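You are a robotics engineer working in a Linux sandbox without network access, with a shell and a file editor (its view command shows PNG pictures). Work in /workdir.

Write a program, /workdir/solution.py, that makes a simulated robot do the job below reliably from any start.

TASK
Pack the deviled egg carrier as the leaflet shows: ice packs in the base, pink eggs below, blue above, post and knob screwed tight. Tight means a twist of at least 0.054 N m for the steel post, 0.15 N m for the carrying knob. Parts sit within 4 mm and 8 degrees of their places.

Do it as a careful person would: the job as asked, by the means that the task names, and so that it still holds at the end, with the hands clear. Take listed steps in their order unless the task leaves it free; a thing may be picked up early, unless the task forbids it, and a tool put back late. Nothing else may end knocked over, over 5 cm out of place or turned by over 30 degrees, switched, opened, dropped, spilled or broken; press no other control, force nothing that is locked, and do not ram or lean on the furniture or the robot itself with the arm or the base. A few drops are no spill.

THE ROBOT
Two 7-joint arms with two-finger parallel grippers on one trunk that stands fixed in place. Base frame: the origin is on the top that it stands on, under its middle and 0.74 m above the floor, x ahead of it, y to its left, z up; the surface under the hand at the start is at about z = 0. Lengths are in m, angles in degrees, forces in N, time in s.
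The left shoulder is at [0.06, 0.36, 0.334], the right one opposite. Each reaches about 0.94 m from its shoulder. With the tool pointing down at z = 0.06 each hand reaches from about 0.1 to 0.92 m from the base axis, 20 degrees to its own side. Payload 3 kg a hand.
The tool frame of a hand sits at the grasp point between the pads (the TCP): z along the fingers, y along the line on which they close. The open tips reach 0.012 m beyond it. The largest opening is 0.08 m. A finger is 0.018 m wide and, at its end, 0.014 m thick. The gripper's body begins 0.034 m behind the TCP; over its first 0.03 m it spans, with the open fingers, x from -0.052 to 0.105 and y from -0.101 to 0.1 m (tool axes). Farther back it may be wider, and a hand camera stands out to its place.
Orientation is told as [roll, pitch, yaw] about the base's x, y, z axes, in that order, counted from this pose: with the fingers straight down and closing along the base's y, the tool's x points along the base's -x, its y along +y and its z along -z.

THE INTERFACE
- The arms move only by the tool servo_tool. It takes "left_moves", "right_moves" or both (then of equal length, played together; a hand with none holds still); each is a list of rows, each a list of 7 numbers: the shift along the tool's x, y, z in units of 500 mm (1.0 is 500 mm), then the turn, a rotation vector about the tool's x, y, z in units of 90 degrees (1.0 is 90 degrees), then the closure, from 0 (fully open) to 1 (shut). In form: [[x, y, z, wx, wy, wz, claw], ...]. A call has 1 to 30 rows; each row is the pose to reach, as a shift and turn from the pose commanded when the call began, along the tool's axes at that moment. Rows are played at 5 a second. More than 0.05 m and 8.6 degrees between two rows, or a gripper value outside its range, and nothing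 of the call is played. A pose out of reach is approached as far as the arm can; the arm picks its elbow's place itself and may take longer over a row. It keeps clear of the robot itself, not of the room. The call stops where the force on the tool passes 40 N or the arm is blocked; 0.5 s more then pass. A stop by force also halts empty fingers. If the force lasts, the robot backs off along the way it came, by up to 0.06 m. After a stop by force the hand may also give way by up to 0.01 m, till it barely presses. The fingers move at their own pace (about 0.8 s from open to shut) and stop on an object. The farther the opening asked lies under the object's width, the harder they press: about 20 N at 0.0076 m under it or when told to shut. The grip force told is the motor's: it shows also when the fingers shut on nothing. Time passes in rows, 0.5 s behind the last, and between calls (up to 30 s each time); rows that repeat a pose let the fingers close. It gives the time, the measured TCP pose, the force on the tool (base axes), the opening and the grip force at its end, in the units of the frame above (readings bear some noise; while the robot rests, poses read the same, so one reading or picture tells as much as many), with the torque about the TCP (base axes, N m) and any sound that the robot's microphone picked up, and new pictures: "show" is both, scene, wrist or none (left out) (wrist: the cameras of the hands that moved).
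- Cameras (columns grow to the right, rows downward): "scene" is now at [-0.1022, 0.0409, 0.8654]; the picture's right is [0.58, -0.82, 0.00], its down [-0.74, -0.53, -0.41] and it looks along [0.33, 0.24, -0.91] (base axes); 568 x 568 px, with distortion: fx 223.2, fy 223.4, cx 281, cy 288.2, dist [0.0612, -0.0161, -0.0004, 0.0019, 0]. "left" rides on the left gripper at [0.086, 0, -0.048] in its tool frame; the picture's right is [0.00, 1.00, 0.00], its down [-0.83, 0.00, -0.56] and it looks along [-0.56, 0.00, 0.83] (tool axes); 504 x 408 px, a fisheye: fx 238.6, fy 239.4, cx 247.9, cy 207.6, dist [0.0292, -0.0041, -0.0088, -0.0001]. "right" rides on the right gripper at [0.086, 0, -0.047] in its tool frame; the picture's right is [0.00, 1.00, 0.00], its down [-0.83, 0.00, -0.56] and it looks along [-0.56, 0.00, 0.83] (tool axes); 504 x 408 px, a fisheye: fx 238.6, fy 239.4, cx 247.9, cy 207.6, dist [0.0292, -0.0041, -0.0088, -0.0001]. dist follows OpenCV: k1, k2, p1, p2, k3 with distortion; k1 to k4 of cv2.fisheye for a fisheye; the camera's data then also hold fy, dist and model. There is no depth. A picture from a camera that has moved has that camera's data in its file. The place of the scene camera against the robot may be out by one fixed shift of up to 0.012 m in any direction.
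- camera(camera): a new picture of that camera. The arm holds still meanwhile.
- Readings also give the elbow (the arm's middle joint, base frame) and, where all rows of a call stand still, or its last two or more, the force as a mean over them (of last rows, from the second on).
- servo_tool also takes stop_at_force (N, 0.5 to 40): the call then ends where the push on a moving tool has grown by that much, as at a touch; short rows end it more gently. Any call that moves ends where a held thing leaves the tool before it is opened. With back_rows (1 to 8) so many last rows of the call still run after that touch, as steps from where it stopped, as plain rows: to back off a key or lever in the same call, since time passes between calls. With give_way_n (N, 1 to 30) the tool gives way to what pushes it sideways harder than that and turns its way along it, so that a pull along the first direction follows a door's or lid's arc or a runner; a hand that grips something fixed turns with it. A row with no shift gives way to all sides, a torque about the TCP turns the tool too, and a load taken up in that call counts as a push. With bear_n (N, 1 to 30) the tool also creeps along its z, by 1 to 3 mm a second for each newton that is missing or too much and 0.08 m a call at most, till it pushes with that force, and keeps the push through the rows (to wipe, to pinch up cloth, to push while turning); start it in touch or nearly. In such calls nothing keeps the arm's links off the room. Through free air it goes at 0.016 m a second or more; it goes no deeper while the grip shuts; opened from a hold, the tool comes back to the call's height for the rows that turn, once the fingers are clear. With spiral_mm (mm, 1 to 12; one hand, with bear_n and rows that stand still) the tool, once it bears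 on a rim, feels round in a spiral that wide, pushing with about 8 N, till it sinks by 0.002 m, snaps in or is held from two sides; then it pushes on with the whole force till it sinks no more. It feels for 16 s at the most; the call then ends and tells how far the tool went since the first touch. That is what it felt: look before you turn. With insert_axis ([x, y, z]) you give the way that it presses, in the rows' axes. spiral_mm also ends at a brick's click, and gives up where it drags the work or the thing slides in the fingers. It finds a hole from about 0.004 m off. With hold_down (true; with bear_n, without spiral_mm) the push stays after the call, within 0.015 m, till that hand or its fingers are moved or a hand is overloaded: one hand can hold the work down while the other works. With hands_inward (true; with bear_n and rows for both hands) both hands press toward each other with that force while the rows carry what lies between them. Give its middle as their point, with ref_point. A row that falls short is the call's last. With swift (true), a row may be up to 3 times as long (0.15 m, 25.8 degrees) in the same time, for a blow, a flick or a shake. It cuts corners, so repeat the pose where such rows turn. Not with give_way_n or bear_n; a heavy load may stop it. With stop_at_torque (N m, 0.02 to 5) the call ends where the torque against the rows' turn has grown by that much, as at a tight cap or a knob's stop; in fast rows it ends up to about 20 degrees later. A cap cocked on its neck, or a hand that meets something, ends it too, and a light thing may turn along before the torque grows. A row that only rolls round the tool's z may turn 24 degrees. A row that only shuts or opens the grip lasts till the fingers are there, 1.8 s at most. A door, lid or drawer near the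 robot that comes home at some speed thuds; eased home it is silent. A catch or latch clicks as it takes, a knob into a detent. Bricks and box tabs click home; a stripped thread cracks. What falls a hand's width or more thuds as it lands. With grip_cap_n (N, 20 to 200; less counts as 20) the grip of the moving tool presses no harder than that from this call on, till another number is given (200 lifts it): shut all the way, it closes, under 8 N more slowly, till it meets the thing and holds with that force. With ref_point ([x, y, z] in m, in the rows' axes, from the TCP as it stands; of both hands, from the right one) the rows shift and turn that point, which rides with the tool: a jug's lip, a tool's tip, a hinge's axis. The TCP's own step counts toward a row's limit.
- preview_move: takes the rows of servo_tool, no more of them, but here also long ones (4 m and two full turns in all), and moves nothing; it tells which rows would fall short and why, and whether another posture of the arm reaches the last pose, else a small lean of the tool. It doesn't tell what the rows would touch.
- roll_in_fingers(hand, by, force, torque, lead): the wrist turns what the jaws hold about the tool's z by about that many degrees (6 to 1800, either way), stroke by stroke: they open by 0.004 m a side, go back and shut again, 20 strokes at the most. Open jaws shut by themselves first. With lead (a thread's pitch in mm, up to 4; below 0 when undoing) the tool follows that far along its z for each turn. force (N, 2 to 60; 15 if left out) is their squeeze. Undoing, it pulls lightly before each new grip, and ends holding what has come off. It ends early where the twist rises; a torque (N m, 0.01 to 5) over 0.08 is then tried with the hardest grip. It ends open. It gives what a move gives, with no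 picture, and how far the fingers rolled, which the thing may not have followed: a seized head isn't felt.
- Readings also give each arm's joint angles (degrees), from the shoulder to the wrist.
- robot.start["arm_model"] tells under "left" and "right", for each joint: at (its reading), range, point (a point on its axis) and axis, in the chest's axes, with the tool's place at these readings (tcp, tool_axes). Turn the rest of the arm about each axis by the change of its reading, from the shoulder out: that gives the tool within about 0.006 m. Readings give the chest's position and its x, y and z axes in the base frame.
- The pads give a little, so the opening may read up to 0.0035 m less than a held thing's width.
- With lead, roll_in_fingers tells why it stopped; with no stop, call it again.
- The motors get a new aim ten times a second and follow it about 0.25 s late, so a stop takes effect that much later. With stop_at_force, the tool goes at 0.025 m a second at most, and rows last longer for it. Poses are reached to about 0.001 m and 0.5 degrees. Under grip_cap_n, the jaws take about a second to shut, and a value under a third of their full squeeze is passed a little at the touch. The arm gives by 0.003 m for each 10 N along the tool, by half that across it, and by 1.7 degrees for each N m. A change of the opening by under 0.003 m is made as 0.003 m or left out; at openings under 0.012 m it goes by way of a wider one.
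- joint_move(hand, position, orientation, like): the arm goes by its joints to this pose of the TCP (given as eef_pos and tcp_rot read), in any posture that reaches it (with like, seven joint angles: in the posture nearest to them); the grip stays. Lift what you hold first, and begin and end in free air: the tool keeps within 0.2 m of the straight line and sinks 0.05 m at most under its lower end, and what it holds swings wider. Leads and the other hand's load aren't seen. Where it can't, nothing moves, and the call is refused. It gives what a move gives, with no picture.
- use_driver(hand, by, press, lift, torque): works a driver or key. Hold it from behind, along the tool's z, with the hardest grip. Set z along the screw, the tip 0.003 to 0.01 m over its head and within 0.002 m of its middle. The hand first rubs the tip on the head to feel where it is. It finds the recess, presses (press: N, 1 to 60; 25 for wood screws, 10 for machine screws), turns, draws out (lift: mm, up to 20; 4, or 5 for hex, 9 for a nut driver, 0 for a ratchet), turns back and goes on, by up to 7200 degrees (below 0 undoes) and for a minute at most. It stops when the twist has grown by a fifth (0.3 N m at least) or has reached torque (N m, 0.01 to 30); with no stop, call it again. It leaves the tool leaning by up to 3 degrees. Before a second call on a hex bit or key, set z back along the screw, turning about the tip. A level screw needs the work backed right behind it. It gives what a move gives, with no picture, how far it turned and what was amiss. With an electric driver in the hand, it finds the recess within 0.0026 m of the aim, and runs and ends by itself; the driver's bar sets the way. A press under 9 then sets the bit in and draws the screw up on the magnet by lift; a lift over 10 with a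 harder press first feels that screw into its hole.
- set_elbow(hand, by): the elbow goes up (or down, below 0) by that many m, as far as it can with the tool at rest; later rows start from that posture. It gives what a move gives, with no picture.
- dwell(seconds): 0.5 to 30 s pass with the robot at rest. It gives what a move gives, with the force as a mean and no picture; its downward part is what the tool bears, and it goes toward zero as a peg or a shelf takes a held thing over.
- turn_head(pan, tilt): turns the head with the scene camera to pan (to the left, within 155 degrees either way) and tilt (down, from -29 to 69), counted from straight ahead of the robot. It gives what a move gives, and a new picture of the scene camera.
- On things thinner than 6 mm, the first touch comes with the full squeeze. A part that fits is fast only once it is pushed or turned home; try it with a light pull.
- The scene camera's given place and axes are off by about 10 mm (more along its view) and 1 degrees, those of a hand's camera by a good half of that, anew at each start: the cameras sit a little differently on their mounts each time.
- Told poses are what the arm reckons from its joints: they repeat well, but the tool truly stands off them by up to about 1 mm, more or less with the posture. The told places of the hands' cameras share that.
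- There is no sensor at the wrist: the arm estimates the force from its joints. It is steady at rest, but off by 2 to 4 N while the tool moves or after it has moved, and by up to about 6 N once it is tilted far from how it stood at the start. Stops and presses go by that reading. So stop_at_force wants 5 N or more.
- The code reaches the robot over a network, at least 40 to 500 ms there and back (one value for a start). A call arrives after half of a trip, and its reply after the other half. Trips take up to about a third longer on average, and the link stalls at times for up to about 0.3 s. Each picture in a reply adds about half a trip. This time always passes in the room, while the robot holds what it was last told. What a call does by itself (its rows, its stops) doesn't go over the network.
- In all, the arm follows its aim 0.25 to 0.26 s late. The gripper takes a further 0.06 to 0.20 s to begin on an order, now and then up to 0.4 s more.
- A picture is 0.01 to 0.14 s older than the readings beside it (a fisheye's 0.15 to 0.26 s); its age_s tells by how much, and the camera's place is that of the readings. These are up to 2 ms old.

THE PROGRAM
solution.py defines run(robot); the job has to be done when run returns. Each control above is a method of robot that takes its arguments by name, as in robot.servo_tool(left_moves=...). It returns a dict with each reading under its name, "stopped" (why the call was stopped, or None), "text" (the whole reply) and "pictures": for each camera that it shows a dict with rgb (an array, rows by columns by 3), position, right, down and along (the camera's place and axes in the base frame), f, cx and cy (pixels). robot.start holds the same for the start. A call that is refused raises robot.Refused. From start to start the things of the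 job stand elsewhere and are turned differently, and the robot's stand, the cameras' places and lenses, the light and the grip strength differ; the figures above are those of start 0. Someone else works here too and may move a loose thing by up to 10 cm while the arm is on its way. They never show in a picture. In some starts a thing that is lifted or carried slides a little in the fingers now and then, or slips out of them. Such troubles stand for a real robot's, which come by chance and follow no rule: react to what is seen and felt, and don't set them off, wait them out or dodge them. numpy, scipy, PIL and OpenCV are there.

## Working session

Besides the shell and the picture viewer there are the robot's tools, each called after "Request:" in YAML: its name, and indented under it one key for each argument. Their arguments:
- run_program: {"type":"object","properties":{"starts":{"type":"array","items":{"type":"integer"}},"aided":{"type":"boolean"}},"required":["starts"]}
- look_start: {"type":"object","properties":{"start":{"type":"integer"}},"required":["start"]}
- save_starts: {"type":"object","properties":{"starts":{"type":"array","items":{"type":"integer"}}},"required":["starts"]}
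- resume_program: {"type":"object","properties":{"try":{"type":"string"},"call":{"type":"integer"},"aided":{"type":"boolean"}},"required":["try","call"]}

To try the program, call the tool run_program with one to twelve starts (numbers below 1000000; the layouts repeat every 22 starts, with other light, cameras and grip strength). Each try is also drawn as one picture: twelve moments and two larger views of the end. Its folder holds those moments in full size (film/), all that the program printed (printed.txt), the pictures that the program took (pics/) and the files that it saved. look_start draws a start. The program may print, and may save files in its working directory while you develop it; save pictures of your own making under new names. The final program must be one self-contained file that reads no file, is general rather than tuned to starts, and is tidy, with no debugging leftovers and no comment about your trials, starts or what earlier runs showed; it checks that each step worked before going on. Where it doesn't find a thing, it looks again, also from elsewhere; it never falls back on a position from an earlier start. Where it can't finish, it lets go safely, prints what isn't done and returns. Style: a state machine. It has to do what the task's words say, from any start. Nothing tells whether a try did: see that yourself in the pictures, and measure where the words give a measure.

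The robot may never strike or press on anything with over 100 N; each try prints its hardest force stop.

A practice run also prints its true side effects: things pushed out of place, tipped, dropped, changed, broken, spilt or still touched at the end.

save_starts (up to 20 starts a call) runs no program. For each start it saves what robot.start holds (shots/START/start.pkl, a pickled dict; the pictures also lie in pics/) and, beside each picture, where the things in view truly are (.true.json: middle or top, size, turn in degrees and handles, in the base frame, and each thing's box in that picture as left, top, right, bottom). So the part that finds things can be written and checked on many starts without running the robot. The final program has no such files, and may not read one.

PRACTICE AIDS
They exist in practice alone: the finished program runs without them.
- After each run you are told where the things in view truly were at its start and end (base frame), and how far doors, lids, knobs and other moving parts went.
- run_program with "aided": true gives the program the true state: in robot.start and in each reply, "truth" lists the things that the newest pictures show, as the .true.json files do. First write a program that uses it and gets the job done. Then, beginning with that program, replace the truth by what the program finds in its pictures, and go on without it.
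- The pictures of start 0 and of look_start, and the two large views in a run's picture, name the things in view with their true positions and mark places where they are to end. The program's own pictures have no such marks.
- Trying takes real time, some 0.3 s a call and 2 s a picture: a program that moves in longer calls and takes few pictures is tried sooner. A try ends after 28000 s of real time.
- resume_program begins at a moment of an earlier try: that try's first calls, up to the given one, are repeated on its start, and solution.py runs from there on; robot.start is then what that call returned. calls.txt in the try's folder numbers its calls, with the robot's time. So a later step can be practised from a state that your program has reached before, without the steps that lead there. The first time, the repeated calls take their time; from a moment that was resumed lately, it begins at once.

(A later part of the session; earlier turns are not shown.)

```bash
cd /workdir && ls && wc -l src/*.py && cat build.sh && cat src/a_arm.py
```

```text
build.sh
dev
pics
runs
shots
show_truth.py
solution.py
src
start0
up.py
v
worlds
  208 src/a_arm.py
  157 src/b_room.py
  134 src/c_view.py
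   65 src/d_parts.py
  242 src/e_find.py
  115 src/f_rig.py
  121 src/g_table.py
  287 src/h_plan.py
  116 src/i_steps.py
  435 src/j_job.py
 1880 total
#!/bin/sh
cd /workdir; if [ "$1" = final ]; then cat src/*.py > solution.py; else cat src/*.py dev/rec.py > solution.py; fi; python3 -m pyflakes solution.py 2>/dev/null; python3 -c "import ast;ast.parse(open('solution.py').read())"; wc -l solution.py
"""Packs the deviled egg carrier: ice packs, lower tray, pink eggs, post, upper tray, blue eggs, cover, knob.

Lengths are in metres and angles in degrees unless a name says otherwise. Poses are 4 x 4 matrices in the base frame.
"""
import heapq
import itertools
from dataclasses import dataclass
from functools import cached_property

import cv2
import numpy as np
from scipy.optimize import least_squares
from scipy.sparse.csgraph import dijkstra
from scipy.spatial.distance import cdist
from scipy.spatial.transform import Rotation

HANDS = ('left', 'right')
OTHER = {'left': 'right', 'right': 'left'}


# ---------------------------------------------------------------------------------------------------------------------
# Poses
# ---------------------------------------------------------------------------------------------------------------------

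def spin(axis, radians):
    """Rotation matrices about one coordinate axis, for any array of angles."""
    cos, sin = np.cos(radians), np.sin(radians)
    a, b = (axis + 1) % 3, (axis + 2) % 3
    out = np.zeros(np.shape(radians) + (3, 3))
    out[..., axis, axis] = 1
    out[..., a, a] = out[..., b, b] = cos
    out[..., a, b], out[..., b, a] = -sin, sin
    return out


def pose(x=0., y=0., z=0., yaw=0., pitch=0., roll=0.):
    out = np.eye(4)
    out[:3, :3] = spin(2, np.radians(yaw)) @ spin(1, np.radians(pitch)) @ spin(0, np.radians(roll))
    out[:3, 3] = x, y, z
    return out


SAME = np.eye(4)
HALF_TURN = pose(yaw=180)
DOWN = np.diag([-1., 1., -1., 1.])


def shifted(frame, by):
    out = frame.copy()
    out[..., :3, 3] += by
    return out


def carried(frame, points):
    return points @ np.swapaxes(frame[..., :3, :3], -1, -2) + frame[..., None, :3, 3]


def yaw_of(frame):
    return float(np.degrees(np.arctan2(frame[1, 0], frame[0, 0])))


def tilt_of(frame):
    return float(np.degrees(np.arccos(min(1., abs(frame[2, 2])))))


def wrapped(angle, period=360.):
    return (angle + period / 2) % period - period / 2


def apart(a, b):
    return float(np.hypot(*(a[:2, 3] - b[:2, 3])))


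def turn_between(a, b):
    return float(np.degrees(Rotation.from_matrix(a[:3, :3].T @ b[:3, :3]).magnitude()))


def between(a, b, shares):
    """Poses on the straight way from a to b."""
    shares = np.asarray(shares, float)[:, None]
    turn = Rotation.from_matrix(a[:3, :3].T @ b[:3, :3]).as_rotvec()
    out = np.tile(np.eye(4), (len(shares), 1, 1))
    out[:, :3, :3] = a[:3, :3] @ Rotation.from_rotvec(shares * turn).as_matrix()
    out[:, :3, 3] = a[:3, 3] + shares * (b[:3, 3] - a[:3, 3])
    return out


# ---------------------------------------------------------------------------------------------------------------------
# The arms: kinematics and shape
# ---------------------------------------------------------------------------------------------------------------------

SHOULDER = {'left': np.array([.06, .36, .334]), 'right': np.array([.06, -.36, .334])}
JOINT_SIGN = {'left': np.array([-1., 1, -1, 1, -1, 1, -1]), 'right': np.ones(7)}
JOINT_LOW = np.array([-164., -99, -164, 6, -164, -33, -209])
JOINT_HIGH = np.array([164., 99, 164, 174, 164, 179, 119])
JOINT_SPARE = np.array([10., 6, 10, 3, 5, 4, 14])
LINK = np.array([[0, 0, 0], [0, 0, 0], [0, 0, .316], [.0825, 0, 0], [-.0825, 0, .384], [0, 0, 0], [-.088, 0, 0]])
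TOOL_LENGTH = .207


def link_frames(hand, joints):
    """Frames of the seven links and of the tool, for any array of postures."""
    angles = np.radians(np.asarray(joints, float) * JOINT_SIGN[hand])
    frames = np.zeros(angles.shape[:-1] + (8, 4, 4))
    frames[..., 3, 3] = 1
    axes, place = np.eye(3), SHOULDER[hand]
    for j in range(7):
        place = place + axes @ LINK[j]
        axes = axes @ spin(1 if j % 2 else 2, angles[..., j])
        frames[..., j, :3, :3], frames[..., j, :3, 3] = axes, place
    frames[..., 7, :3, :3], frames[..., 7, :3, 3] = axes, place + axes[..., 2] * TOOL_LENGTH
    return frames


def tool_at(hand, joints):
    return link_frames(hand, joints)[..., 7, :, :]


def postures(hand, tool, last_joint=None):
    """All postures that reach a tool pose with room to the joint limits, in closed form over the last joint."""
    if last_joint is None:
        last_joint = np.arange(JOINT_LOW[6] + JOINT_SPARE[6], JOINT_HIGH[6] - JOINT_SPARE[6], 3.)
    a7 = np.radians(last_joint * JOINT_SIGN[hand][6])
    wrist_axes = tool[:3, :3] @ spin(2, -a7)
    reach = tool[:3, 3] - tool[:3, 2] * TOOL_LENGTH - wrist_axes @ LINK[6] - SHOULDER[hand]
    upper, fore = np.linalg.norm(LINK[2] + LINK[3]), np.linalg.norm(LINK[4])
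    bend = np.arctan2(LINK[3, 0], LINK[2, 2]) + np.arctan2(LINK[3, 0], LINK[4, 2])
    found = []
    with np.errstate(invalid='ignore'):
        a4 = np.pi + bend - np.arccos((upper ** 2 + fore ** 2 - (reach ** 2).sum(1)) / (2 * upper * fore))
        in_fore = (LINK[2] + LINK[3]) @ spin(1, a4) + LINK[4]
        in_wrist = np.einsum('nji,nj->ni', wrist_axes, reach)
        side = np.sign(in_fore[:, 0])
        for flip in (1, -1):
            a6 = (np.arctan2(-in_wrist[:, 0], in_wrist[:, 2])
                  + flip * np.arccos(in_fore[:, 2] / np.hypot(in_wrist[:, 0], in_wrist[:, 2])))
            turned = np.einsum('nij,nj->ni', spin(1, a6), in_wrist)
            a5 = np.arctan2(-turned[:, 1] * side, turned[:, 0] * side)
            axes = wrist_axes @ spin(1, -a6) @ spin(2, -a5) @ spin(1, -a4)
            for lean in (1, -1):
                a1 = np.arctan2(lean * axes[:, 1, 2], lean * axes[:, 0, 2])
                a2 = lean * np.arccos(np.clip(axes[:, 2, 2], -1, 1))
                a3 = np.arctan2(lean * axes[:, 2, 1], -lean * axes[:, 2, 0])
                found.append(np.stack([a1, a2, a3, a4, a5, a6, a7], 1))
        joints = np.degrees(np.vstack(found)) * JOINT_SIGN[hand]
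        joints[:, 5] = (joints[:, 5] + 90) % 360 - 90
        return joints[((joints >= JOINT_LOW + JOINT_SPARE) & (joints <= JOINT_HIGH - JOINT_SPARE)).all(1)]


def strain(joints):
    """How awkward postures are: 0 for an upright, unwound arm that is far from its limits."""
    joints = np.asarray(joints)
    room = np.minimum(joints - JOINT_LOW, JOINT_HIGH - joints) / JOINT_SPARE
    return ((np.abs(joints[..., 2]) + np.abs(joints[..., 4])) / 100 + np.abs(joints[..., 6]) / 600
            + (np.clip(2.5 - room, 0, None) ** 2).sum(-1) / 4)


def balls(start, end, count, radius):
    return np.column_stack([np.linspace(start, end, count), np.full(count, radius)])


LINK_BALLS = {
    0: balls((0, -.05, -.06), (0, -.05, -.06), 1, .06),
    1: np.vstack([balls((0, -.075, 0), (0, .075, 0), 3, .06), balls((0, 0, .07), (0, 0, .19), 3, .06)]),
    2: np.vstack([balls((0, 0, -.09), (0, 0, -.04), 2, .06), balls((.04, .04, -.025), (.0825, .07, 0), 2, .062)]),
    3: np.vstack([balls((0, 0, 0), (0, -.07, 0), 2, .062), balls((-.05, -.035, .035), (-.0825, 0, .11), 3, .06)]),
    4: np.vstack([balls((0, 0, -.22), (0, .04, -.17), 2, .056), balls((0, .075, -.13), (0, .09, -.06), 3, .036),
                  balls((0, .02, 0), (0, .082, 0), 2, .053)]),
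    5: np.vstack([balls((-.04, 0, 0), (-.088, 0, .02), 2, .053), balls((-.088, 0, -.04), (-.088, 0, 0), 2, .05)]),
}
HAND_BALLS = np.vstack([
    balls((-.009, -.09, -.047), (-.009, .09, -.047), 13, .012), balls((.009, -.09, -.047), (.009, .09, -.047), 13, .012),
    balls((0, -.073, -.072), (0, .073, -.072), 7, .031), balls((0, -.073, -.098), (0, .073, -.098), 5, .031),
    balls((-.04, -.007, -.056), (-.04, .007, -.056), 2, .013), balls((-.035, 0, -.075), (.05, 0, -.09), 4, .02),
    balls((.085, 0, -.062), (.097, 0, -.068), 2, .017), balls((.075, 0, -.085), (.095, 0, -.085), 2, .018),
    balls((0, 0, -.135), (0, 0, -.135), 1, .046), balls((0, -.072, -.135), (0, .072, -.135), 5, .026)])
TRUNK_BALLS = np.vstack([balls((0, 0, .1), (-.1, 0, .87), 16, .035), balls((-.1, 0, .88), (-.1, 0, .88), 1, .07)]
                        + [balls((.06, y, .06), (.06, y, .12), 2, .075) for y in (-.36, .36)]
                        + [balls((.06, y, .17), (.06, y, .26), 4, .06) for y in (-.36, .36)])


def finger_balls(opening):
    one = np.vstack([balls((-.003, .007, .005), (.003, .007, .005), 2, .0072),
                     balls((-.003, .007, -.005), (.003, .007, -.005), 2, .0072),
                     balls((0, .011, -.014), (0, .017, -.026), 2, .0105)]) + (0, opening / 2, 0, 0)
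    return np.vstack([one, one * (1, -1, 1, 1)])


def placed_balls(frame, shape):
    centres = carried(frame, shape[..., :3])
    return np.concatenate([centres, np.broadcast_to(shape[..., 3:], centres.shape[:-1] + (1,))], -1)


def arm_balls(hand, frames, links=tuple(LINK_BALLS)):
    """Balls that fill an arm's links. The left arm is the mirror image of the right one."""
    mirror = (1, JOINT_SIGN[hand][0], 1, 1)
    return np.concatenate([placed_balls(frames[..., link, :, :], LINK_BALLS[link] * mirror) for link in links], -2)


def whole_arm(hand, joints):
    frames = link_frames(hand, joints)
    return np.vstack([arm_balls(hand, frames), placed_balls(frames[7], np.vstack([HAND_BALLS, finger_balls(.08)]))])


def ball_gap(these, those):
    """For each set of moving balls, the least gap to one set of fixed balls."""
    gaps = (cdist(these[..., :3].reshape(-1, 3), those[:, :3]) - those[:, 3]).min(1).reshape(these.shape[:-1])
    return (gaps - these[..., 3]).min(-1)
```

```bash
cd /workdir && cat src/b_room.py src/c_view.py src/d_parts.py
```

```text
# ---------------------------------------------------------------------------------------------------------------------
# Free room and ways through it
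# ---------------------------------------------------------------------------------------------------------------------

FAR_ENOUGH = .04
ARM_MARGIN = .025
HAND_MARGIN = .003
WALL_MARGIN = .006
TRAVEL_MARGIN = .02
LOAD_TILT = 40.


def box(frame, half_x, half_y, top, corner=0., slope=0.):
    """An upright box that stands on the table, with rounded corners and a top that may rise along its x."""
    return [frame[0, 3], frame[1, 3], np.radians(yaw_of(frame)), half_x, half_y, corner, top, slope]


ROBOT_FEET = [box(pose(0, 0), .075, .045, .12, .02), box(pose(.02, .36), .115, .1, .022, .03),
              box(pose(.02, -.36), .115, .1, .022, .03)]


def plan_distance(points, boxes):
    """Signed distance in plan view between points and boxes, pair by pair, and each point's x along its box."""
    dx, dy = points[..., 0] - boxes[..., 0], points[..., 1] - boxes[..., 1]
    cos, sin = np.cos(boxes[..., 2]), np.sin(boxes[..., 2])
    along = dx * cos + dy * sin
    qx = np.abs(along) - boxes[..., 3] + boxes[..., 5]
    qy = np.abs(dy * cos - dx * sin) - boxes[..., 4] + boxes[..., 5]
    return np.hypot(qx.clip(0), qy.clip(0)) + np.maximum(qx, qy).clip(None, 0) - boxes[..., 5], along


def box_gap(spheres, boxes):
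    """For each set of balls, the least gap to any box, counted up to FAR_ENOUGH."""
    flat = spheres.reshape(-1, 4)
    gaps = np.full(len(flat), FAR_ENOUGH)
    tops = boxes[:, 6] + boxes[:, 7] * boxes[:, 3]
    low = np.flatnonzero(flat[:, 2] - flat[:, 3] < tops.max() + FAR_ENOUGH)
    reach = flat[low, 3:] + FAR_ENOUGH
    near = cdist(flat[low, :2], boxes[:, :2]) < np.hypot(boxes[:, 3], boxes[:, 4]) + reach
    ball, which = np.nonzero(near & (flat[low, 2:3] - reach < tops))
    points, boxes = flat[low[ball]], boxes[which]
    side, along = plan_distance(points, boxes)
    above = (points[:, 2] - boxes[:, 6] - boxes[:, 7] * along) / np.hypot(1, boxes[:, 7])
    distance = np.hypot(side.clip(0), above.clip(0)) + np.maximum(side, above).clip(None, 0)
    np.minimum.at(gaps, low[ball], distance - points[:, 3])
    return gaps.reshape(spheres.shape[:-1]).min(-1)


def hand_shape(opening):
    return np.vstack([HAND_BALLS + (0, 0, 0, HAND_MARGIN), finger_balls(opening)])


class Space:
    """The room that one arm has between the table, the walls, things on the table and the rest of the robot."""

    def __init__(self, hand, walls, boxes, other_joints=None, opening=.08, load=None, load_up=None):
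        self.hand, self.walls, self.load_up = hand, walls, load_up
        self.boxes = np.array(ROBOT_FEET + list(boxes))
        self.other = None if other_joints is None else whole_arm(OTHER[hand], other_joints) + (0, 0, 0, .03)
        self.tool_shape = np.vstack([hand_shape(opening)] + ([] if load is None else [load]))

    def room_gap(self, spheres):
        to_walls = (self.walls - WALL_MARGIN - spheres[..., :2]).min(-1)
        gap = np.minimum((np.minimum(to_walls, spheres[..., 2]) - spheres[..., 3]).min(-1), box_gap(spheres, self.boxes))
        return gap if self.other is None else np.minimum(gap, ball_gap(spheres, self.other))

    def tool_gap(self, tools, shapes=None):
        spheres = placed_balls(tools, self.tool_shape if shapes is None else shapes)
        return np.minimum(self.room_gap(spheres), ball_gap(spheres, TRUNK_BALLS))

    def arm_gap(self, frames):
        links = self.room_gap(arm_balls(self.hand, frames, (1, 2, 3, 4, 5)) + (0, 0, 0, ARM_MARGIN))
        trunk = ball_gap(arm_balls(self.hand, frames, (2, 3, 4, 5)), TRUNK_BALLS)
        upper = arm_balls(self.hand, frames, (0, 1))[..., None, :, :]
        outer = np.concatenate([arm_balls(self.hand, frames, (4, 5)) + (0, 0, 0, ARM_MARGIN),
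                                placed_balls(frames[..., 7, :, :], self.tool_shape[::2])], -2)[..., None, :]
        own = (np.linalg.norm(outer[..., :3] - upper[..., :3], axis=-1) - outer[..., 3] - upper[..., 3]).min((-1, -2))
        return np.minimum(links, np.minimum(trunk, own))

    def gap(self, joints):
        frames = link_frames(self.hand, joints)
        return np.minimum(self.tool_gap(frames[..., 7, :, :]), self.arm_gap(frames))

    def free_postures(self, tool, margin=0., count=40):
        """The least strained postures at a tool pose whose links keep clear, best first."""
        options = postures(self.hand, tool)
        options = options[np.argsort(strain(options))]
        options = options[::len(options) // count + 1]
        return options[self.arm_gap(link_frames(self.hand, options)) > margin] if len(options) else options

    def route(self, start, goal, tries=120):
        """Postures that lead from start to goal through free room, or None."""
        ends = np.array([start, goal])
        end_gaps = self.gap(ends)
        end_tilt = self.load_tilt(ends).max()

        def passable(joints):
            eased = (end_gaps - .002 + .0006 * cdist(joints, ends, 'chebyshev')).min(1)
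            return (self.gap(joints) > np.minimum(eased, TRAVEL_MARGIN)) & (self.load_tilt(joints) < end_tilt + LOAD_TILT)

        def open_line(a, b):
            line = np.linspace(a, b, int(np.abs(b - a) @ (1, 1, .7, .8, .4, .4, .2) / 2.5) + 3)
            return passable(line[2::5]).all() and passable(line).all()

        if open_line(start, goal):
            return [goal]
        escapes = [(0, 0, rise) for rise in (.04, .09, .15, .22, .32)] + [(-.05, 0, .04), (0, -.05, .02)]
        raised = [nearest_posture(self.hand, shifted(tool_at(self.hand, end), by), end) for end in ends for by in escapes]
        nodes = np.array([start, goal] + [joints for joints in raised if joints is not None])
        dice = np.random.default_rng(0)
        for spread in (0, 15, 35):
            if spread:
                pairs, share = dice.choice(nodes, (2, 150)), dice.random((150, 1))
                extra = pairs[0] * share + pairs[1] * (1 - share) + dice.normal(0, spread, (150, 7))
                extra = extra.clip(JOINT_LOW + JOINT_SPARE, JOINT_HIGH - JOINT_SPARE)
                nodes = np.vstack([nodes, extra[passable(extra)][:30]])
            way = lazy_search(nodes, open_line, tries)
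            if way is not None:
                return way
        return None

    def load_tilt(self, joints):
        if self.load_up is None:
            return np.zeros(len(joints))
        return np.degrees(np.arccos((tool_at(self.hand, joints)[:, 2, :3] @ self.load_up).clip(-1, 1)))


def nearest_posture(hand, tool, like, within=75.):
    """The posture at a tool pose that is most like a given one, or None if there is only a quite different one."""
    last = (like[6] + np.arange(-45, 45.1, 1.)).clip(JOINT_LOW[6] + JOINT_SPARE[6], JOINT_HIGH[6] - JOINT_SPARE[6])
    options = postures(hand, tool, last)
    options = options[np.abs(options - like).max(1, initial=0) < within]
    return options[np.argmin(((options - like) ** 2).sum(1))] if len(options) else None


def lazy_search(nodes, open_line, tries):
    """The quickest chain from node 0 to node 1, where a link is only tested once the best chain needs it."""
    cost = cdist(nodes, nodes, 'chebyshev') + .2 * cdist(nodes, nodes) + 40
    cost[0, 1] = cost[1, 0] = 0
    tested = set()
    for _ in range(tries):
        before = dijkstra(cost, indices=1, return_predecessors=True)[1]
        if before[0] < 0:
            return None
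        chain = [0]
        while chain[-1] != 1:
            chain.append(before[chain[-1]])
        for a, b in zip(chain, chain[1:]):
            if (a, b) not in tested and not open_line(nodes[a], nodes[b]):
                cost[a, b] = cost[b, a] = 0
                break
            tested.add((a, b))
        else:
            return list(nodes[chain[1:]])
    return None


# ---------------------------------------------------------------------------------------------------------------------
# Pictures
# ---------------------------------------------------------------------------------------------------------------------

# Each material's range of tints, as log(red / green) and log(blue / green) counted from the table's wood.
TINTS = {'wood': ((.02, .06), (-.1, -.38)), 'white': ((-.27, .37), (-.24, .2)), 'teal': ((-.62, .35), (-2.5, .2)),
         'navy': ((-.68, .95), (-1., 1.2)), 'blue': ((-.48, .48), (-.68, .68)), 'pink': ((.04, .47), (.3, .56)),
         'yolk': ((-.07, -.6), (0, -1.5)), 'red': ((.6, -.1), (2., .2)), 'green': ((-.7, -.4), (-1.8, -.5))}


class Camera:
    """What is learnt about one camera: how it truly sits on its mount, and how it renders the table's wood."""

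    def __init__(self):
        self.fix = np.zeros(6)
        self.wood = None


class View:
    """One picture with its geometry. Pixels that show the robot itself or the lens's border are masked out."""

    def __init__(self, picture, camera, robot_balls):
        self.camera = camera
        self.rgb = np.asarray(picture['rgb'])
        self.told_place = np.array(picture['position'], float)
        axes = np.array([picture['right'], picture['down'], picture['along']], float).T
        self.told_axes = Rotation.from_matrix(axes).as_matrix()
        self.focal = np.array([picture['f'], picture['fy']])
        self.centre = np.array([picture['cx'], picture['cy']])
        self.dist = np.array(picture['dist'], float)
        self.fisheye = picture['model'] == 'fisheye'
        self.aim()
        self.clear = self.clear_pixels(robot_balls)
        red, green, blue = cv2.split(np.log(cv2.GaussianBlur(self.rgb.astype(np.float32), (0, 0), .7) + 3))
        self.tint = np.dstack([red - green, blue - green, (red + green + blue) / 3])
        self.looks = {'pale': 3 * self.tint[..., 2], 'dark': -2 * self.tint[..., 2]}

    @cached_property
    def shares(self):
        """For each material, how likely each pixel is to show it."""
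        tints, weights = self.tint[..., :2] - self.camera.wood[:2].astype(np.float32), []
        for start, end in np.float32(list(TINTS.values())):
            along = ((tints - start) @ (end - start) / ((end - start) ** 2).sum()).clip(0, 1)
            miss = ((tints - start - along[..., None] * (end - start)) ** 2).sum(-1)
            weights.append(1 / (miss + .003) ** 2)
        return dict(zip(TINTS, np.uint8(255 * (weights / np.sum(weights, 0)))))

    def likeness(self, look):
        """An image that is about 1 higher on surfaces of that look than beside them."""
        if look not in self.looks:
            self.looks[look] = sum(self.shares[name] / np.float32(255) for name in look.split())
        return self.looks[look]

    def aim(self):
        self.place = self.told_place + self.told_axes @ self.camera.fix[:3]
        self.axes = self.told_axes @ cv2.Rodrigues(self.camera.fix[3:])[0]

    def project(self, points):
        seen, k = (points - self.place) @ self.axes, self.dist
        if self.fisheye:
            radius = np.hypot(seen[..., 0], seen[..., 1]) + 1e-12
            angle = np.arctan2(radius, seen[..., 2])
            bent = angle * np.polyval([*k[3::-1], 1], np.minimum(angle, 1.3) ** 2)
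            return seen[..., :2] * (bent / radius)[..., None] * self.focal + self.centre
        flat = seen[..., :2] / np.maximum(seen[..., 2:], 1e-3)
        square = (flat ** 2).sum(-1, keepdims=True)
        bent = flat * np.polyval([k[4], k[1], k[0], 1], np.minimum(square, 3.5))
        return (bent + 2 * flat * (flat @ k[[3, 2]])[..., None] + square * k[[3, 2]]) * self.focal + self.centre

    def sight(self, pixels):
        """Directions of a hand camera's pixels, in the camera's own axes."""
        flat = (pixels - self.centre) / self.focal
        bent = np.linalg.norm(flat, axis=-1, keepdims=True) + 1e-12
        angle = bent
        for _ in range(6):
            angle = bent / np.polyval([*self.dist[3::-1], 1], angle ** 2)
        return np.concatenate([flat * np.sin(angle) / bent, np.cos(angle)], -1)

    def clear_pixels(self, robot_balls):
        clear = np.full(self.rgb.shape[:2], 0 if self.fisheye else 1, np.uint8)
        if self.fisheye:
            cv2.circle(clear, tuple(int(v) for v in self.centre), int(1.08 * self.focal[0]), 1, -1)
            clear[int(self.centre[1] + .58 * self.focal[1]):] = 0
        clear[:2] = clear[-2:] = clear[:, :2] = clear[:, -2:] = 0
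        turns = np.linspace(0, 2 * np.pi, 12, endpoint=False)
        for *middle, radius in robot_balls:
            way = np.array(middle) - self.place
            if way @ self.axes[:, 2] > radius / 2 and np.linalg.norm(way) > 1.5 * radius:
                across = np.linalg.svd(way[None])[2][1:]
                rim = middle + 1.1 * radius * np.column_stack([np.cos(turns), np.sin(turns)]) @ across
                cv2.fillPoly(clear, [self.project(rim).clip(-3000, 3000).round().astype(np.int32)], 0)
        return clear

    def sample(self, image, points, pixels=None):
        """An image's values where points are seen, and whether they are in clear view."""
        pixels = self.project(points) if pixels is None else pixels
        grid = pixels.reshape(len(pixels), -1, 2).clip(-9, 3000).astype(np.float32)
        values = cv2.remap(image, grid, None, cv2.INTER_LINEAR).reshape(pixels.shape[:-1] + image.shape[2:])
        return values, cv2.remap(self.clear, grid, None, cv2.INTER_NEAREST).reshape(pixels.shape[:-1]) > 0


def table_grid(xs, ys, height=0.):
    return np.stack([*np.meshgrid(xs, ys, indexing='ij'), np.full((len(xs), len(ys)), height)], -1)


def learn_wood(views):
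    """Notes for each camera the tint of the table, which is the reddest of the large surfaces that it sees."""
    grid = table_grid(np.arange(.05, .7, .01), np.arange(-.4, .9, .01))
    for camera in {view.camera for view in views}:
        samples = [view.sample(view.tint, grid) for view in views if view.camera is camera]
        tints = np.vstack([tint[seen] for tint, seen in samples] + [np.zeros((1, 3))])
        low, high = np.percentile(tints[:, 0], (65, 90))
        camera.wood = np.median(tints[(tints[:, 0] >= low) & (tints[:, 0] <= high)], 0)


def find_walls(views):
    """The x of the back wall and the y of the left wall: the lines at which the table's wood ends. None if unseen."""
    lines = np.arange(0, 1.1, .003), np.arange(-.6, 1.4, .003)
    support = [np.zeros(len(line)) for line in lines]
    for view in views:
        tint, seen = view.sample(view.tint, table_grid(*lines))
        red = cv2.blur(tint[..., 0] - view.camera.wood[0], (3, 3))
        for axis in (0, 1):
            inner, outer = np.roll(red, 3, axis), np.roll(red, -3, axis)
            wood = seen & (np.abs(red) < .09)
            ends = np.roll(wood, 3, axis) & np.roll(wood, 8, axis) & np.roll(seen, -3, axis) & (inner - outer > .08)
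            beyond = np.roll(wood, -12, axis)
            support[axis] += ((inner - outer).clip(0, .2) / .2 * ends - 2 * beyond).sum(1 - axis)
    support = [np.convolve(counts, np.ones(3) / 3, 'same') for counts in support]
    if min(counts.max() for counts in support) < 12:
        return None
    return np.array([line[np.argmax(counts)] for line, counts in zip(lines, support)])


# ---------------------------------------------------------------------------------------------------------------------
# The things on the table. Each has its origin in the middle of its underside, with x along its length.
# ---------------------------------------------------------------------------------------------------------------------

def slab(half_x, half_y, corner, *heights):
    """The corner points of a rounded rectangle, at each of some heights."""
    turns = np.radians([quarter + part for quarter in range(0, 360, 90) for part in np.linspace(.1, 89.9, 7)])
    ring = np.column_stack([np.cos(turns), np.sin(turns)])
    ring = ring * corner + np.sign(ring) * (half_x - corner, half_y - corner)
    return np.vstack([np.column_stack([ring, np.full(len(ring), height)]) for height in heights])


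def drum(radius, *heights):
    return slab(radius, radius, radius, *heights)


@dataclass(frozen=True, eq=False)
class Kind:
    name: str
    tiers: tuple     # what it fills, as boxes: half length, half width, top, corner radius
    outlines: tuple  # how it looks, as convex pieces: points, look, roughness
    mark: tuple      # how it shows from above: height, half length, half width, corner radius, band width, look
    turns: int = 2   # how often it is the same in a full turn; 0 if it is round


def egg_kind(colour, look):
    white = [drum(share, height) * (.027, .0205, 1) for share, height in ((.45, 0), (.75, .006), (.97, .013), (1, .017))]
    yolk = [drum(1, .018, .022) * (.0145, .0125, 1), drum(.008, .029)]
    return Kind(f'{colour} egg', ((.027, .0205, .018, .02), (.014, .013, .031, .013)),
                ((np.vstack(white), look, 0), (np.vstack(yolk), 'yolk wood', .0015)),
                (.021, .024, .024, .024, .011, colour))


BASE = Kind('base', ((.075, .067, .034, .005),),
            ((np.vstack([slab(.0737, .0659, .0055, 0), slab(.0747, .0666, .0055, .034)]), 'teal blue', 0),),
            (.017, .075, .067, .005, .03, 'teal blue'))
PACK = Kind('ice pack', ((.057, .015, .02, .004),),
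            ((np.vstack([slab(.0528, .0108, .001, 0), slab(.0566, .0146, .0047, .004, .0185),
                         slab(.0551, .0131, .003, .02)]), 'navy blue', 0),), (.012, .057, .016, .004, .02, 'navy'))
TRAY = Kind('tray', ((.071, .063, .009, .005), (.011, .011, .042, .011)),
            ((slab(.0706, .0626, .0047, 0, .004), 'white', 0), (drum(.0065, .0425), 'dark', 0)),
            (.003, .071, .063, .005, .03, 'white'))
PINK, BLUE = egg_kind('pink', 'pink'), egg_kind('blue', 'blue teal')
POST = Kind('post', ((.006, .006, .123, .006),), ((drum(.006, .008, .109), 'dark', 0),), (), 0)
COVER = Kind('cover', ((.079, .071, .093, .004), (.017, .017, .107, .017)),
             ((drum(.0168, .0925, .1075), 'teal blue', 0), (slab(.0777, .0698, .0046, 0, .092), 'white', .0008)),
             (.1, .018, .018, .018, .02, 'teal'))
KNOB = Kind('knob', ((.019, .019, .033, .019),),
            ((np.vstack([drum(.0183, .019, .03), drum(.0163, .033)]), 'teal blue', .0008),),
            (.025, .02, .02, .02, .02, 'teal'), 0)
BLOCK = Kind('block', ((.025, .025, .034, .001),), ((slab(.025, .025, .001, .034), 'pale', 0),),
             (.034, .025, .025, .001, .017, 'pale'), 4)
BOARD = Kind('board', ((.135, .075, .01, .012),), ((slab(.135, .075, .012, .01), 'pale', .001),),
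             (.01, .135, .075, .012, .03, 'pale'))
EGGS = (PINK, BLUE)


def boxes_of(kind, frame):
    """The boxes that a thing fills, grown by as much as its tilt needs."""
    lean = np.sin(np.radians(tilt_of(frame))) if frame[2, 2] > 0 else 1.
    return [box(shifted(frame, frame[:3, 2] * top / 2), half_x + lean * top / 2, half_y + lean * top / 2,
                frame[2, 3] + top * frame[2, 2].clip(0) + lean * half_y, corner)
            for half_x, half_y, top, corner in kind.tiers]
```

```bash
cd /workdir && cat src/e_find.py
```

```text
# ---------------------------------------------------------------------------------------------------------------------
# Finding things in pictures
# ---------------------------------------------------------------------------------------------------------------------

CELL = .003
EDGE_WEIGHT = .5
BARE = .55
STAND_WIDTH = .42
STAND_SLOPE = 1.4
CLUTTER_HEIGHT = .08

# How far a pose may be off: metres along the thing's x, y, z and radians about them.
FLAT = np.array([.02, .02, .0005, 1e-4, 1e-4, .5])
FREE = np.array([.02, .02, .01, .3, .3, .5])


def outline(view, points, count=64):
    """Points spread round the outline of a convex piece as a view sees it, and the outward direction in the picture."""
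    ways = points - view.place
    axes = np.linalg.svd(ways.mean(0)[None])[2]
    seen = ways @ axes.T
    flat = seen[:, 1:] / np.abs(seen[:, :1]).clip(1e-3)
    ring = cv2.convexHull(np.float32(flat * 1000), returnPoints=False)[:, 0]
    corners = points[np.append(ring, ring[0])]
    unit = (corners - view.place) / np.linalg.norm(corners - view.place, axis=1, keepdims=True)
    run = np.append(0, np.cumsum(np.linalg.norm(np.diff(unit, axis=0), axis=1))) * view.focal[0]
    stops = np.linspace(0, run[-1], int(np.clip(run[-1] / 3, 10, count)), endpoint=False)
    behind, here, ahead = (np.column_stack([np.interp(stops + by, run[:-1], column, period=run[-1])
                                            for column in corners[:-1].T]) for by in (-1, 0, 1))
    along = view.project(ahead) - view.project(behind)
    outward = along[:, ::-1] * (1, -1) / np.linalg.norm(along, axis=1, keepdims=True).clip(1e-9)
    return here, outward * np.sign((outward * (view.project(here) - view.project(points.mean(0)))).sum())


def edges(view, image, points, outward, reach):
    """Across each outline point, the offset in pixels at which a look ends (NaN if nowhere), and if it is in view."""
    offsets = np.arange(-reach - 3, reach + 3.1, .5)
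    pixels = view.project(points)[:, None] + offsets[:, None] * outward[:, None]
    values, seen = view.sample(image, None, pixels)
    seen = seen[:, np.abs(offsets) < 3.1].all(1)
    drop = np.minimum(values[:, :-12], values[:, 3:-9]) - np.maximum(values[:, 9:-3], values[:, 12:])
    slope = values[:, 5:-7] - values[:, 7:-5]
    best = np.argmax((drop.clip(None, .8) + .5 * slope.clip(0, 1)) * np.exp(-.5 * (offsets[6:-6] / reach) ** 2), axis=1)
    rows = np.arange(len(points))
    colours = view.sample(view.rgb, None, pixels)[0].astype(float)
    change = np.linalg.norm(colours[:, 2:] - colours[:, :-2], axis=-1)
    window = best[:, None] + np.arange(1, 10)
    weights = change[rows[:, None], window] ** 3 + 1e-9
    found = (offsets[window + 1] * weights).sum(1) / weights.sum(1)
    return np.where(seen & (drop[rows, best] > .3), found, np.nan), seen


def nudged(frame, by):
    step = np.eye(4)
    step[:3, :3], step[:3, 3] = cv2.Rodrigues(by[3:])[0], by[:3]
    return frame @ step


def marks_of(pieces, frame, views, reach, hidden=None):
    """The edges that lie near a thing's outlines, view by view; and how many outline points are in view."""
    marks, in_view = [], 0
    for view, (corners, look, roughness) in itertools.product(views, pieces):
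        points, outward = outline(view, carried(frame, corners))
        offsets, seen = edges(view, view.likeness(look), points, outward, reach)
        if hidden is not None:
            seen &= ~hidden(view, points)
        used = seen & ~np.isnan(offsets)
        in_view += int(seen.sum())
        slack = np.hypot(1, roughness * view.focal[0] / np.linalg.norm(points.mean(0) - view.place))
        aims, outward = ((view.project(points) * outward).sum(1) + offsets) / slack, outward / slack
        marks.append((view, carried(np.linalg.inv(frame), points[used]), outward[used], aims[used]))
    return marks, in_view


def misses(marks, frame):
    """By how many pixels a thing's outlines miss those edges if it has a given pose."""
    return np.concatenate([(view.project(carried(frame, own)) * outward).sum(1) - aims
                           for view, own, outward, aims in marks] + [[]])


def fit(pieces, guess, views, doubt, reaches=(8, 5, 3, 2), hidden=None):
    """Moves a guessed pose till its outlines lie on the edges in the pictures.

    Gives the pose, the share of the outline in view that agrees with it, and how many outline points were in view.
    """
    by = np.zeros(6)
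    for reach in reaches:
        marks, in_view = marks_of(pieces, nudged(guess, by), views, reach, hidden)
        miss = misses(marks, nudged(guess, by))
        slopes = np.column_stack([(misses(marks, nudged(guess, by + step)) - miss) / 1e-5 for step in np.eye(6) * 1e-5])
        step = np.zeros(6)
        for tolerance in np.geomspace(reach, reach / 4, 5):
            weighted = slopes.T / (1 + ((miss + slopes @ step) / tolerance) ** 2) ** 2 / 4
            step = -np.linalg.solve(weighted @ slopes + np.diag(doubt ** -2), weighted @ miss + by / doubt ** 2)
        by = by + step
    frame = nudged(guess, by)
    return frame, float((np.abs(misses(marks, frame)) < 1.2).sum() / max(in_view, 1)), in_view


def shared_details(views):
    """For details that two views show: the numbers of both views, and the sight lines in their cameras' axes."""
    sift = cv2.SIFT_create(nfeatures=1200, contrastThreshold=.012, enable_precise_upscale=True)
    details, pairs = [], []
    for view in views:
        grey = cv2.normalize(view.tint[..., 2].clip(2.5, None), None, 0, 255, cv2.NORM_MINMAX, cv2.CV_8U)
        points, codes = sift.detectAndCompute(grey, cv2.erode(view.clear, np.ones((7, 7))))
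        details.append((view.sight(cv2.KeyPoint_convert(points)), codes, np.array([point.size for point in points])))
    for a, b in itertools.combinations(range(len(views)), 2):
        for best, second in cv2.BFMatcher().knnMatch(details[a][1], details[b][1], k=2):
            if best.distance < .75 * second.distance and details[a][2][best.queryIdx] < 9:
                pairs.append((a, b, *details[a][0][best.queryIdx], *details[b][0][best.trainIdx]))
    return np.array(pairs).reshape(-1, 8)


def calibrate(views, pairs, things=()):
    """Finds how the hand cameras truly sit: so that the sight lines to shared details meet.

    That leaves their height open. It is settled by things that stand on the table, whose places are refined as well.
    """
    cameras = list({view.camera: None for view in views})
    a, b = pairs[:, :2].T.astype(int)

    def unpacked(values):
        fixes, slips = values[:6 * len(cameras)].reshape(-1, 6), values[6 * len(cameras):].reshape(-1, 3)
        for view in views:
            view.camera.fix = fixes[cameras.index(view.camera)]
            view.aim()
        return [level(thing.frame, 0.) @ pose(x, y, 0, 1000 * turn) for thing, (x, y, turn) in zip(things, slips)]

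    def all_misses(values):
        frames = unpacked(values)
        places, axes = np.array([view.place for view in views]), np.array([view.axes for view in views])
        first, second = np.einsum('nij,nj->ni', axes[a], pairs[:, 2:5]), np.einsum('nij,nj->ni', axes[b], pairs[:, 5:])
        span = places[b] - places[a]
        scale = np.sqrt((np.cross(first, span) ** 2 + np.cross(second, span) ** 2).sum(1) + 1e-12)
        return np.concatenate([(np.cross(first, second) * span).sum(1) / scale * views[0].focal[0], values * 10]
                              + [EDGE_WEIGHT * misses(each, frame) for each, frame in zip(marks, frames)])

    values = np.concatenate([camera.fix for camera in cameras] + [np.zeros(3 * len(things))])
    for tolerance in (1, .5, .3) if things else (4, 2, 1, .5, .3):
        marks = [marks_of(thing.kind.outlines[:1], frame, views_of(views, frame, 12), 1.5 + 2 * tolerance)[0]
                 for thing, frame in zip(things, unpacked(values))]
        values = least_squares(all_misses, values, loss='cauchy', f_scale=tolerance, x_scale=.01, ftol=1e-4).x
    for thing, frame in zip(things, unpacked(values)):
        thing.frame = frame


def views_of(views, frame, count=6):
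    """The nearest views that have a place in clear sight."""
    point = frame[None, :3, 3] + (0, 0, .01)
    views = [view for view in views if view.sample(view.clear, point)[1][0]]
    return sorted(views, key=lambda view: np.linalg.norm(view.place - point))[:count]


def from_above(views, look, xs, ys, height):
    """How like a look each cell of a level plane is, as a mean over the views; and whether any view sees it."""
    grid = table_grid(xs, ys, height)
    total, weight = np.zeros((2, len(xs), len(ys)), np.float32)
    for view in views:
        values, seen = view.sample(view.likeness(look), grid)
        if look == 'pale':
            on_wood = seen * view.sample(view.likeness('wood yolk'), grid)[0]
            usual = cv2.blur(values * on_wood, (99, 99)) / (cv2.blur(on_wood, (99, 99)) + 1e-6)
            values = ((values - usual) * on_wood).clip(-.5, 1.2)
        nearness = seen * ((view.place[2] - height) / ((grid - view.place) ** 2).sum(-1)) ** 2
        total += values * nearness
        weight += nearness
    return total / (weight + 1e-9), weight > 0


def candidates(kind, views, xs, ys, count, floor=0.):
    """The likeliest poses of a kind of thing that lies at some height, by how well its mark fits the views from above."""
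    height, half_x, half_y, corner, band, look = kind.mark
    image, seen = from_above(views, look, xs, ys, floor + height)
    span = np.arange(-(size := int((np.hypot(half_x, half_y) + .02) / CELL)), size + 1) * CELL
    yaws = np.arange(0, 360 / kind.turns, 10 if half_x > .03 else 22.5) if kind.turns and corner < half_x else [0.]
    scores = []
    for yaw in yaws:
        rim = plan_distance(table_grid(span, span), np.array(box(pose(yaw=yaw), half_x, half_y, 0, corner)))[0]
        inside, around = (rim < 0) & (rim > -band), (rim > .003) & (rim < .016)
        scores.append(cv2.filter2D(image, -1, inside / inside.sum() - around / around.sum()))
    best, score = np.argmax(scores, 0), np.max(scores, 0) * seen
    found = []
    while len(found) < count and score.max() > .22:
        i, j = np.unravel_index(np.argmax(score), score.shape)
        found.append((pose(xs[i], ys[j], floor, yaws[best[i, j]]), score[i, j]))
        cv2.circle(score, (int(j), int(i)), int(max(1.6 * half_y, .03) / CELL), 0, -1)
    return found


def pin_down(kind, guess, views):
    """A thing's pose from a rough place, with its turn still open; and how well the pictures agree."""
    views = views_of(views, guess)
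    if not views:
        return guess, 0.
    round_mark = kind.mark[3] == kind.mark[1]
    yaws = [0] if kind.turns != 2 or kind in (PACK, BOARD) else np.arange(0, 180, 22.5) if round_mark else (0, 90)
    doubt = FREE if kind in EGGS else FLAT
    trials = [fit(kind.outlines, guess @ pose(yaw=yaw), views[:4], doubt, (7, 5, 3)) for yaw in yaws]
    return fit(kind.outlines, max(trials, key=lambda trial: trial[1])[0], views, doubt, (5, 3, 2, 2))[:2]


def find(kind, views, xs, ys, count, taken):
    """Up to count things of a kind that lie on the table outside the boxes that are taken, the surest first."""
    found = []
    for guess, score in candidates(kind, views, xs, ys, count + 8):
        others = np.array(taken + [each for _, frame in found for each in boxes_of(kind, frame)])
        if plan_distance(guess[:3, 3], others)[0].min() > .004:
            frame, agreement = pin_down(kind, guess, views)
            if agreement > .45 and apart(frame, guess) < .015:
                found.append((agreement + score, frame))
    return [frame for _, frame in sorted(found, key=lambda each: -each[0])[:count]]


def find_stands(views, walls):
    """The leaflets' sloping stands along the back wall, as wedges."""
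    xs, ys = np.arange(walls[0] - .25, walls[0] - .06, CELL), np.arange(-.9, walls[1] - .01, CELL)
    wood = from_above(views, 'wood', xs, ys, 0.)[0]
    covered = np.percentile(wood[xs > walls[0] - .185], 85, axis=0) < BARE
    covered = np.concatenate([[0], cv2.medianBlur(np.uint8(covered)[None], 9)[0], [0]])
    stands = []
    for first, last in np.flatnonzero(np.diff(covered)).reshape(-1, 2):
        if (last - first) * CELL > STAND_WIDTH / 2:
            bare = wood[xs < walls[0] - .13, max(first, last - int(STAND_WIDTH / CELL)):last] > BARE
            feet = xs[np.argmax(np.cumsum(bare - .3, 0), 0)]
            depth = walls[0] - (np.median(feet[feet > xs[0]]) if (feet > xs[0]).any() else xs[0])
            stands.append(box(pose(walls[0] - depth / 2, ys[last - 3] - STAND_WIDTH / 2), depth / 2,
                              STAND_WIDTH / 2 + .008, STAND_SLOPE * depth / 2, slope=STAND_SLOPE))
    return stands


def find_clutter(views, walls, known):
    """Tiles that cover whatever else stands on the table or is not seen. By the back wall, that may be a stand."""
    xs, ys = np.arange(.09, walls[0] - .04, .01), np.arange(-.7, walls[1] - .03, .01)
    from_known = plan_distance(table_grid(xs, ys)[:, :, None], np.array(known))[0].min(-1)
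    filled = (from_above(views, 'wood', xs, ys, 0.)[0] < BARE) & (from_known > .015)
    filled = cv2.morphologyEx(np.uint8(filled), cv2.MORPH_OPEN, np.ones((3, 3)))
    tiles = filled[:len(xs) // 3 * 3, :len(ys) // 3 * 3].reshape(len(xs) // 3, 3, -1, 3).sum((1, 3))
    tops = (STAND_SLOPE * (xs[:, None] - walls[0] + .23) * (from_known > .1)).clip(CLUTTER_HEIGHT)
    return [box(pose(xs[i], ys[j]), .022, .022, tops[i, j], .01) for i, j in np.argwhere(tiles > 1) * 3 + 1]
```

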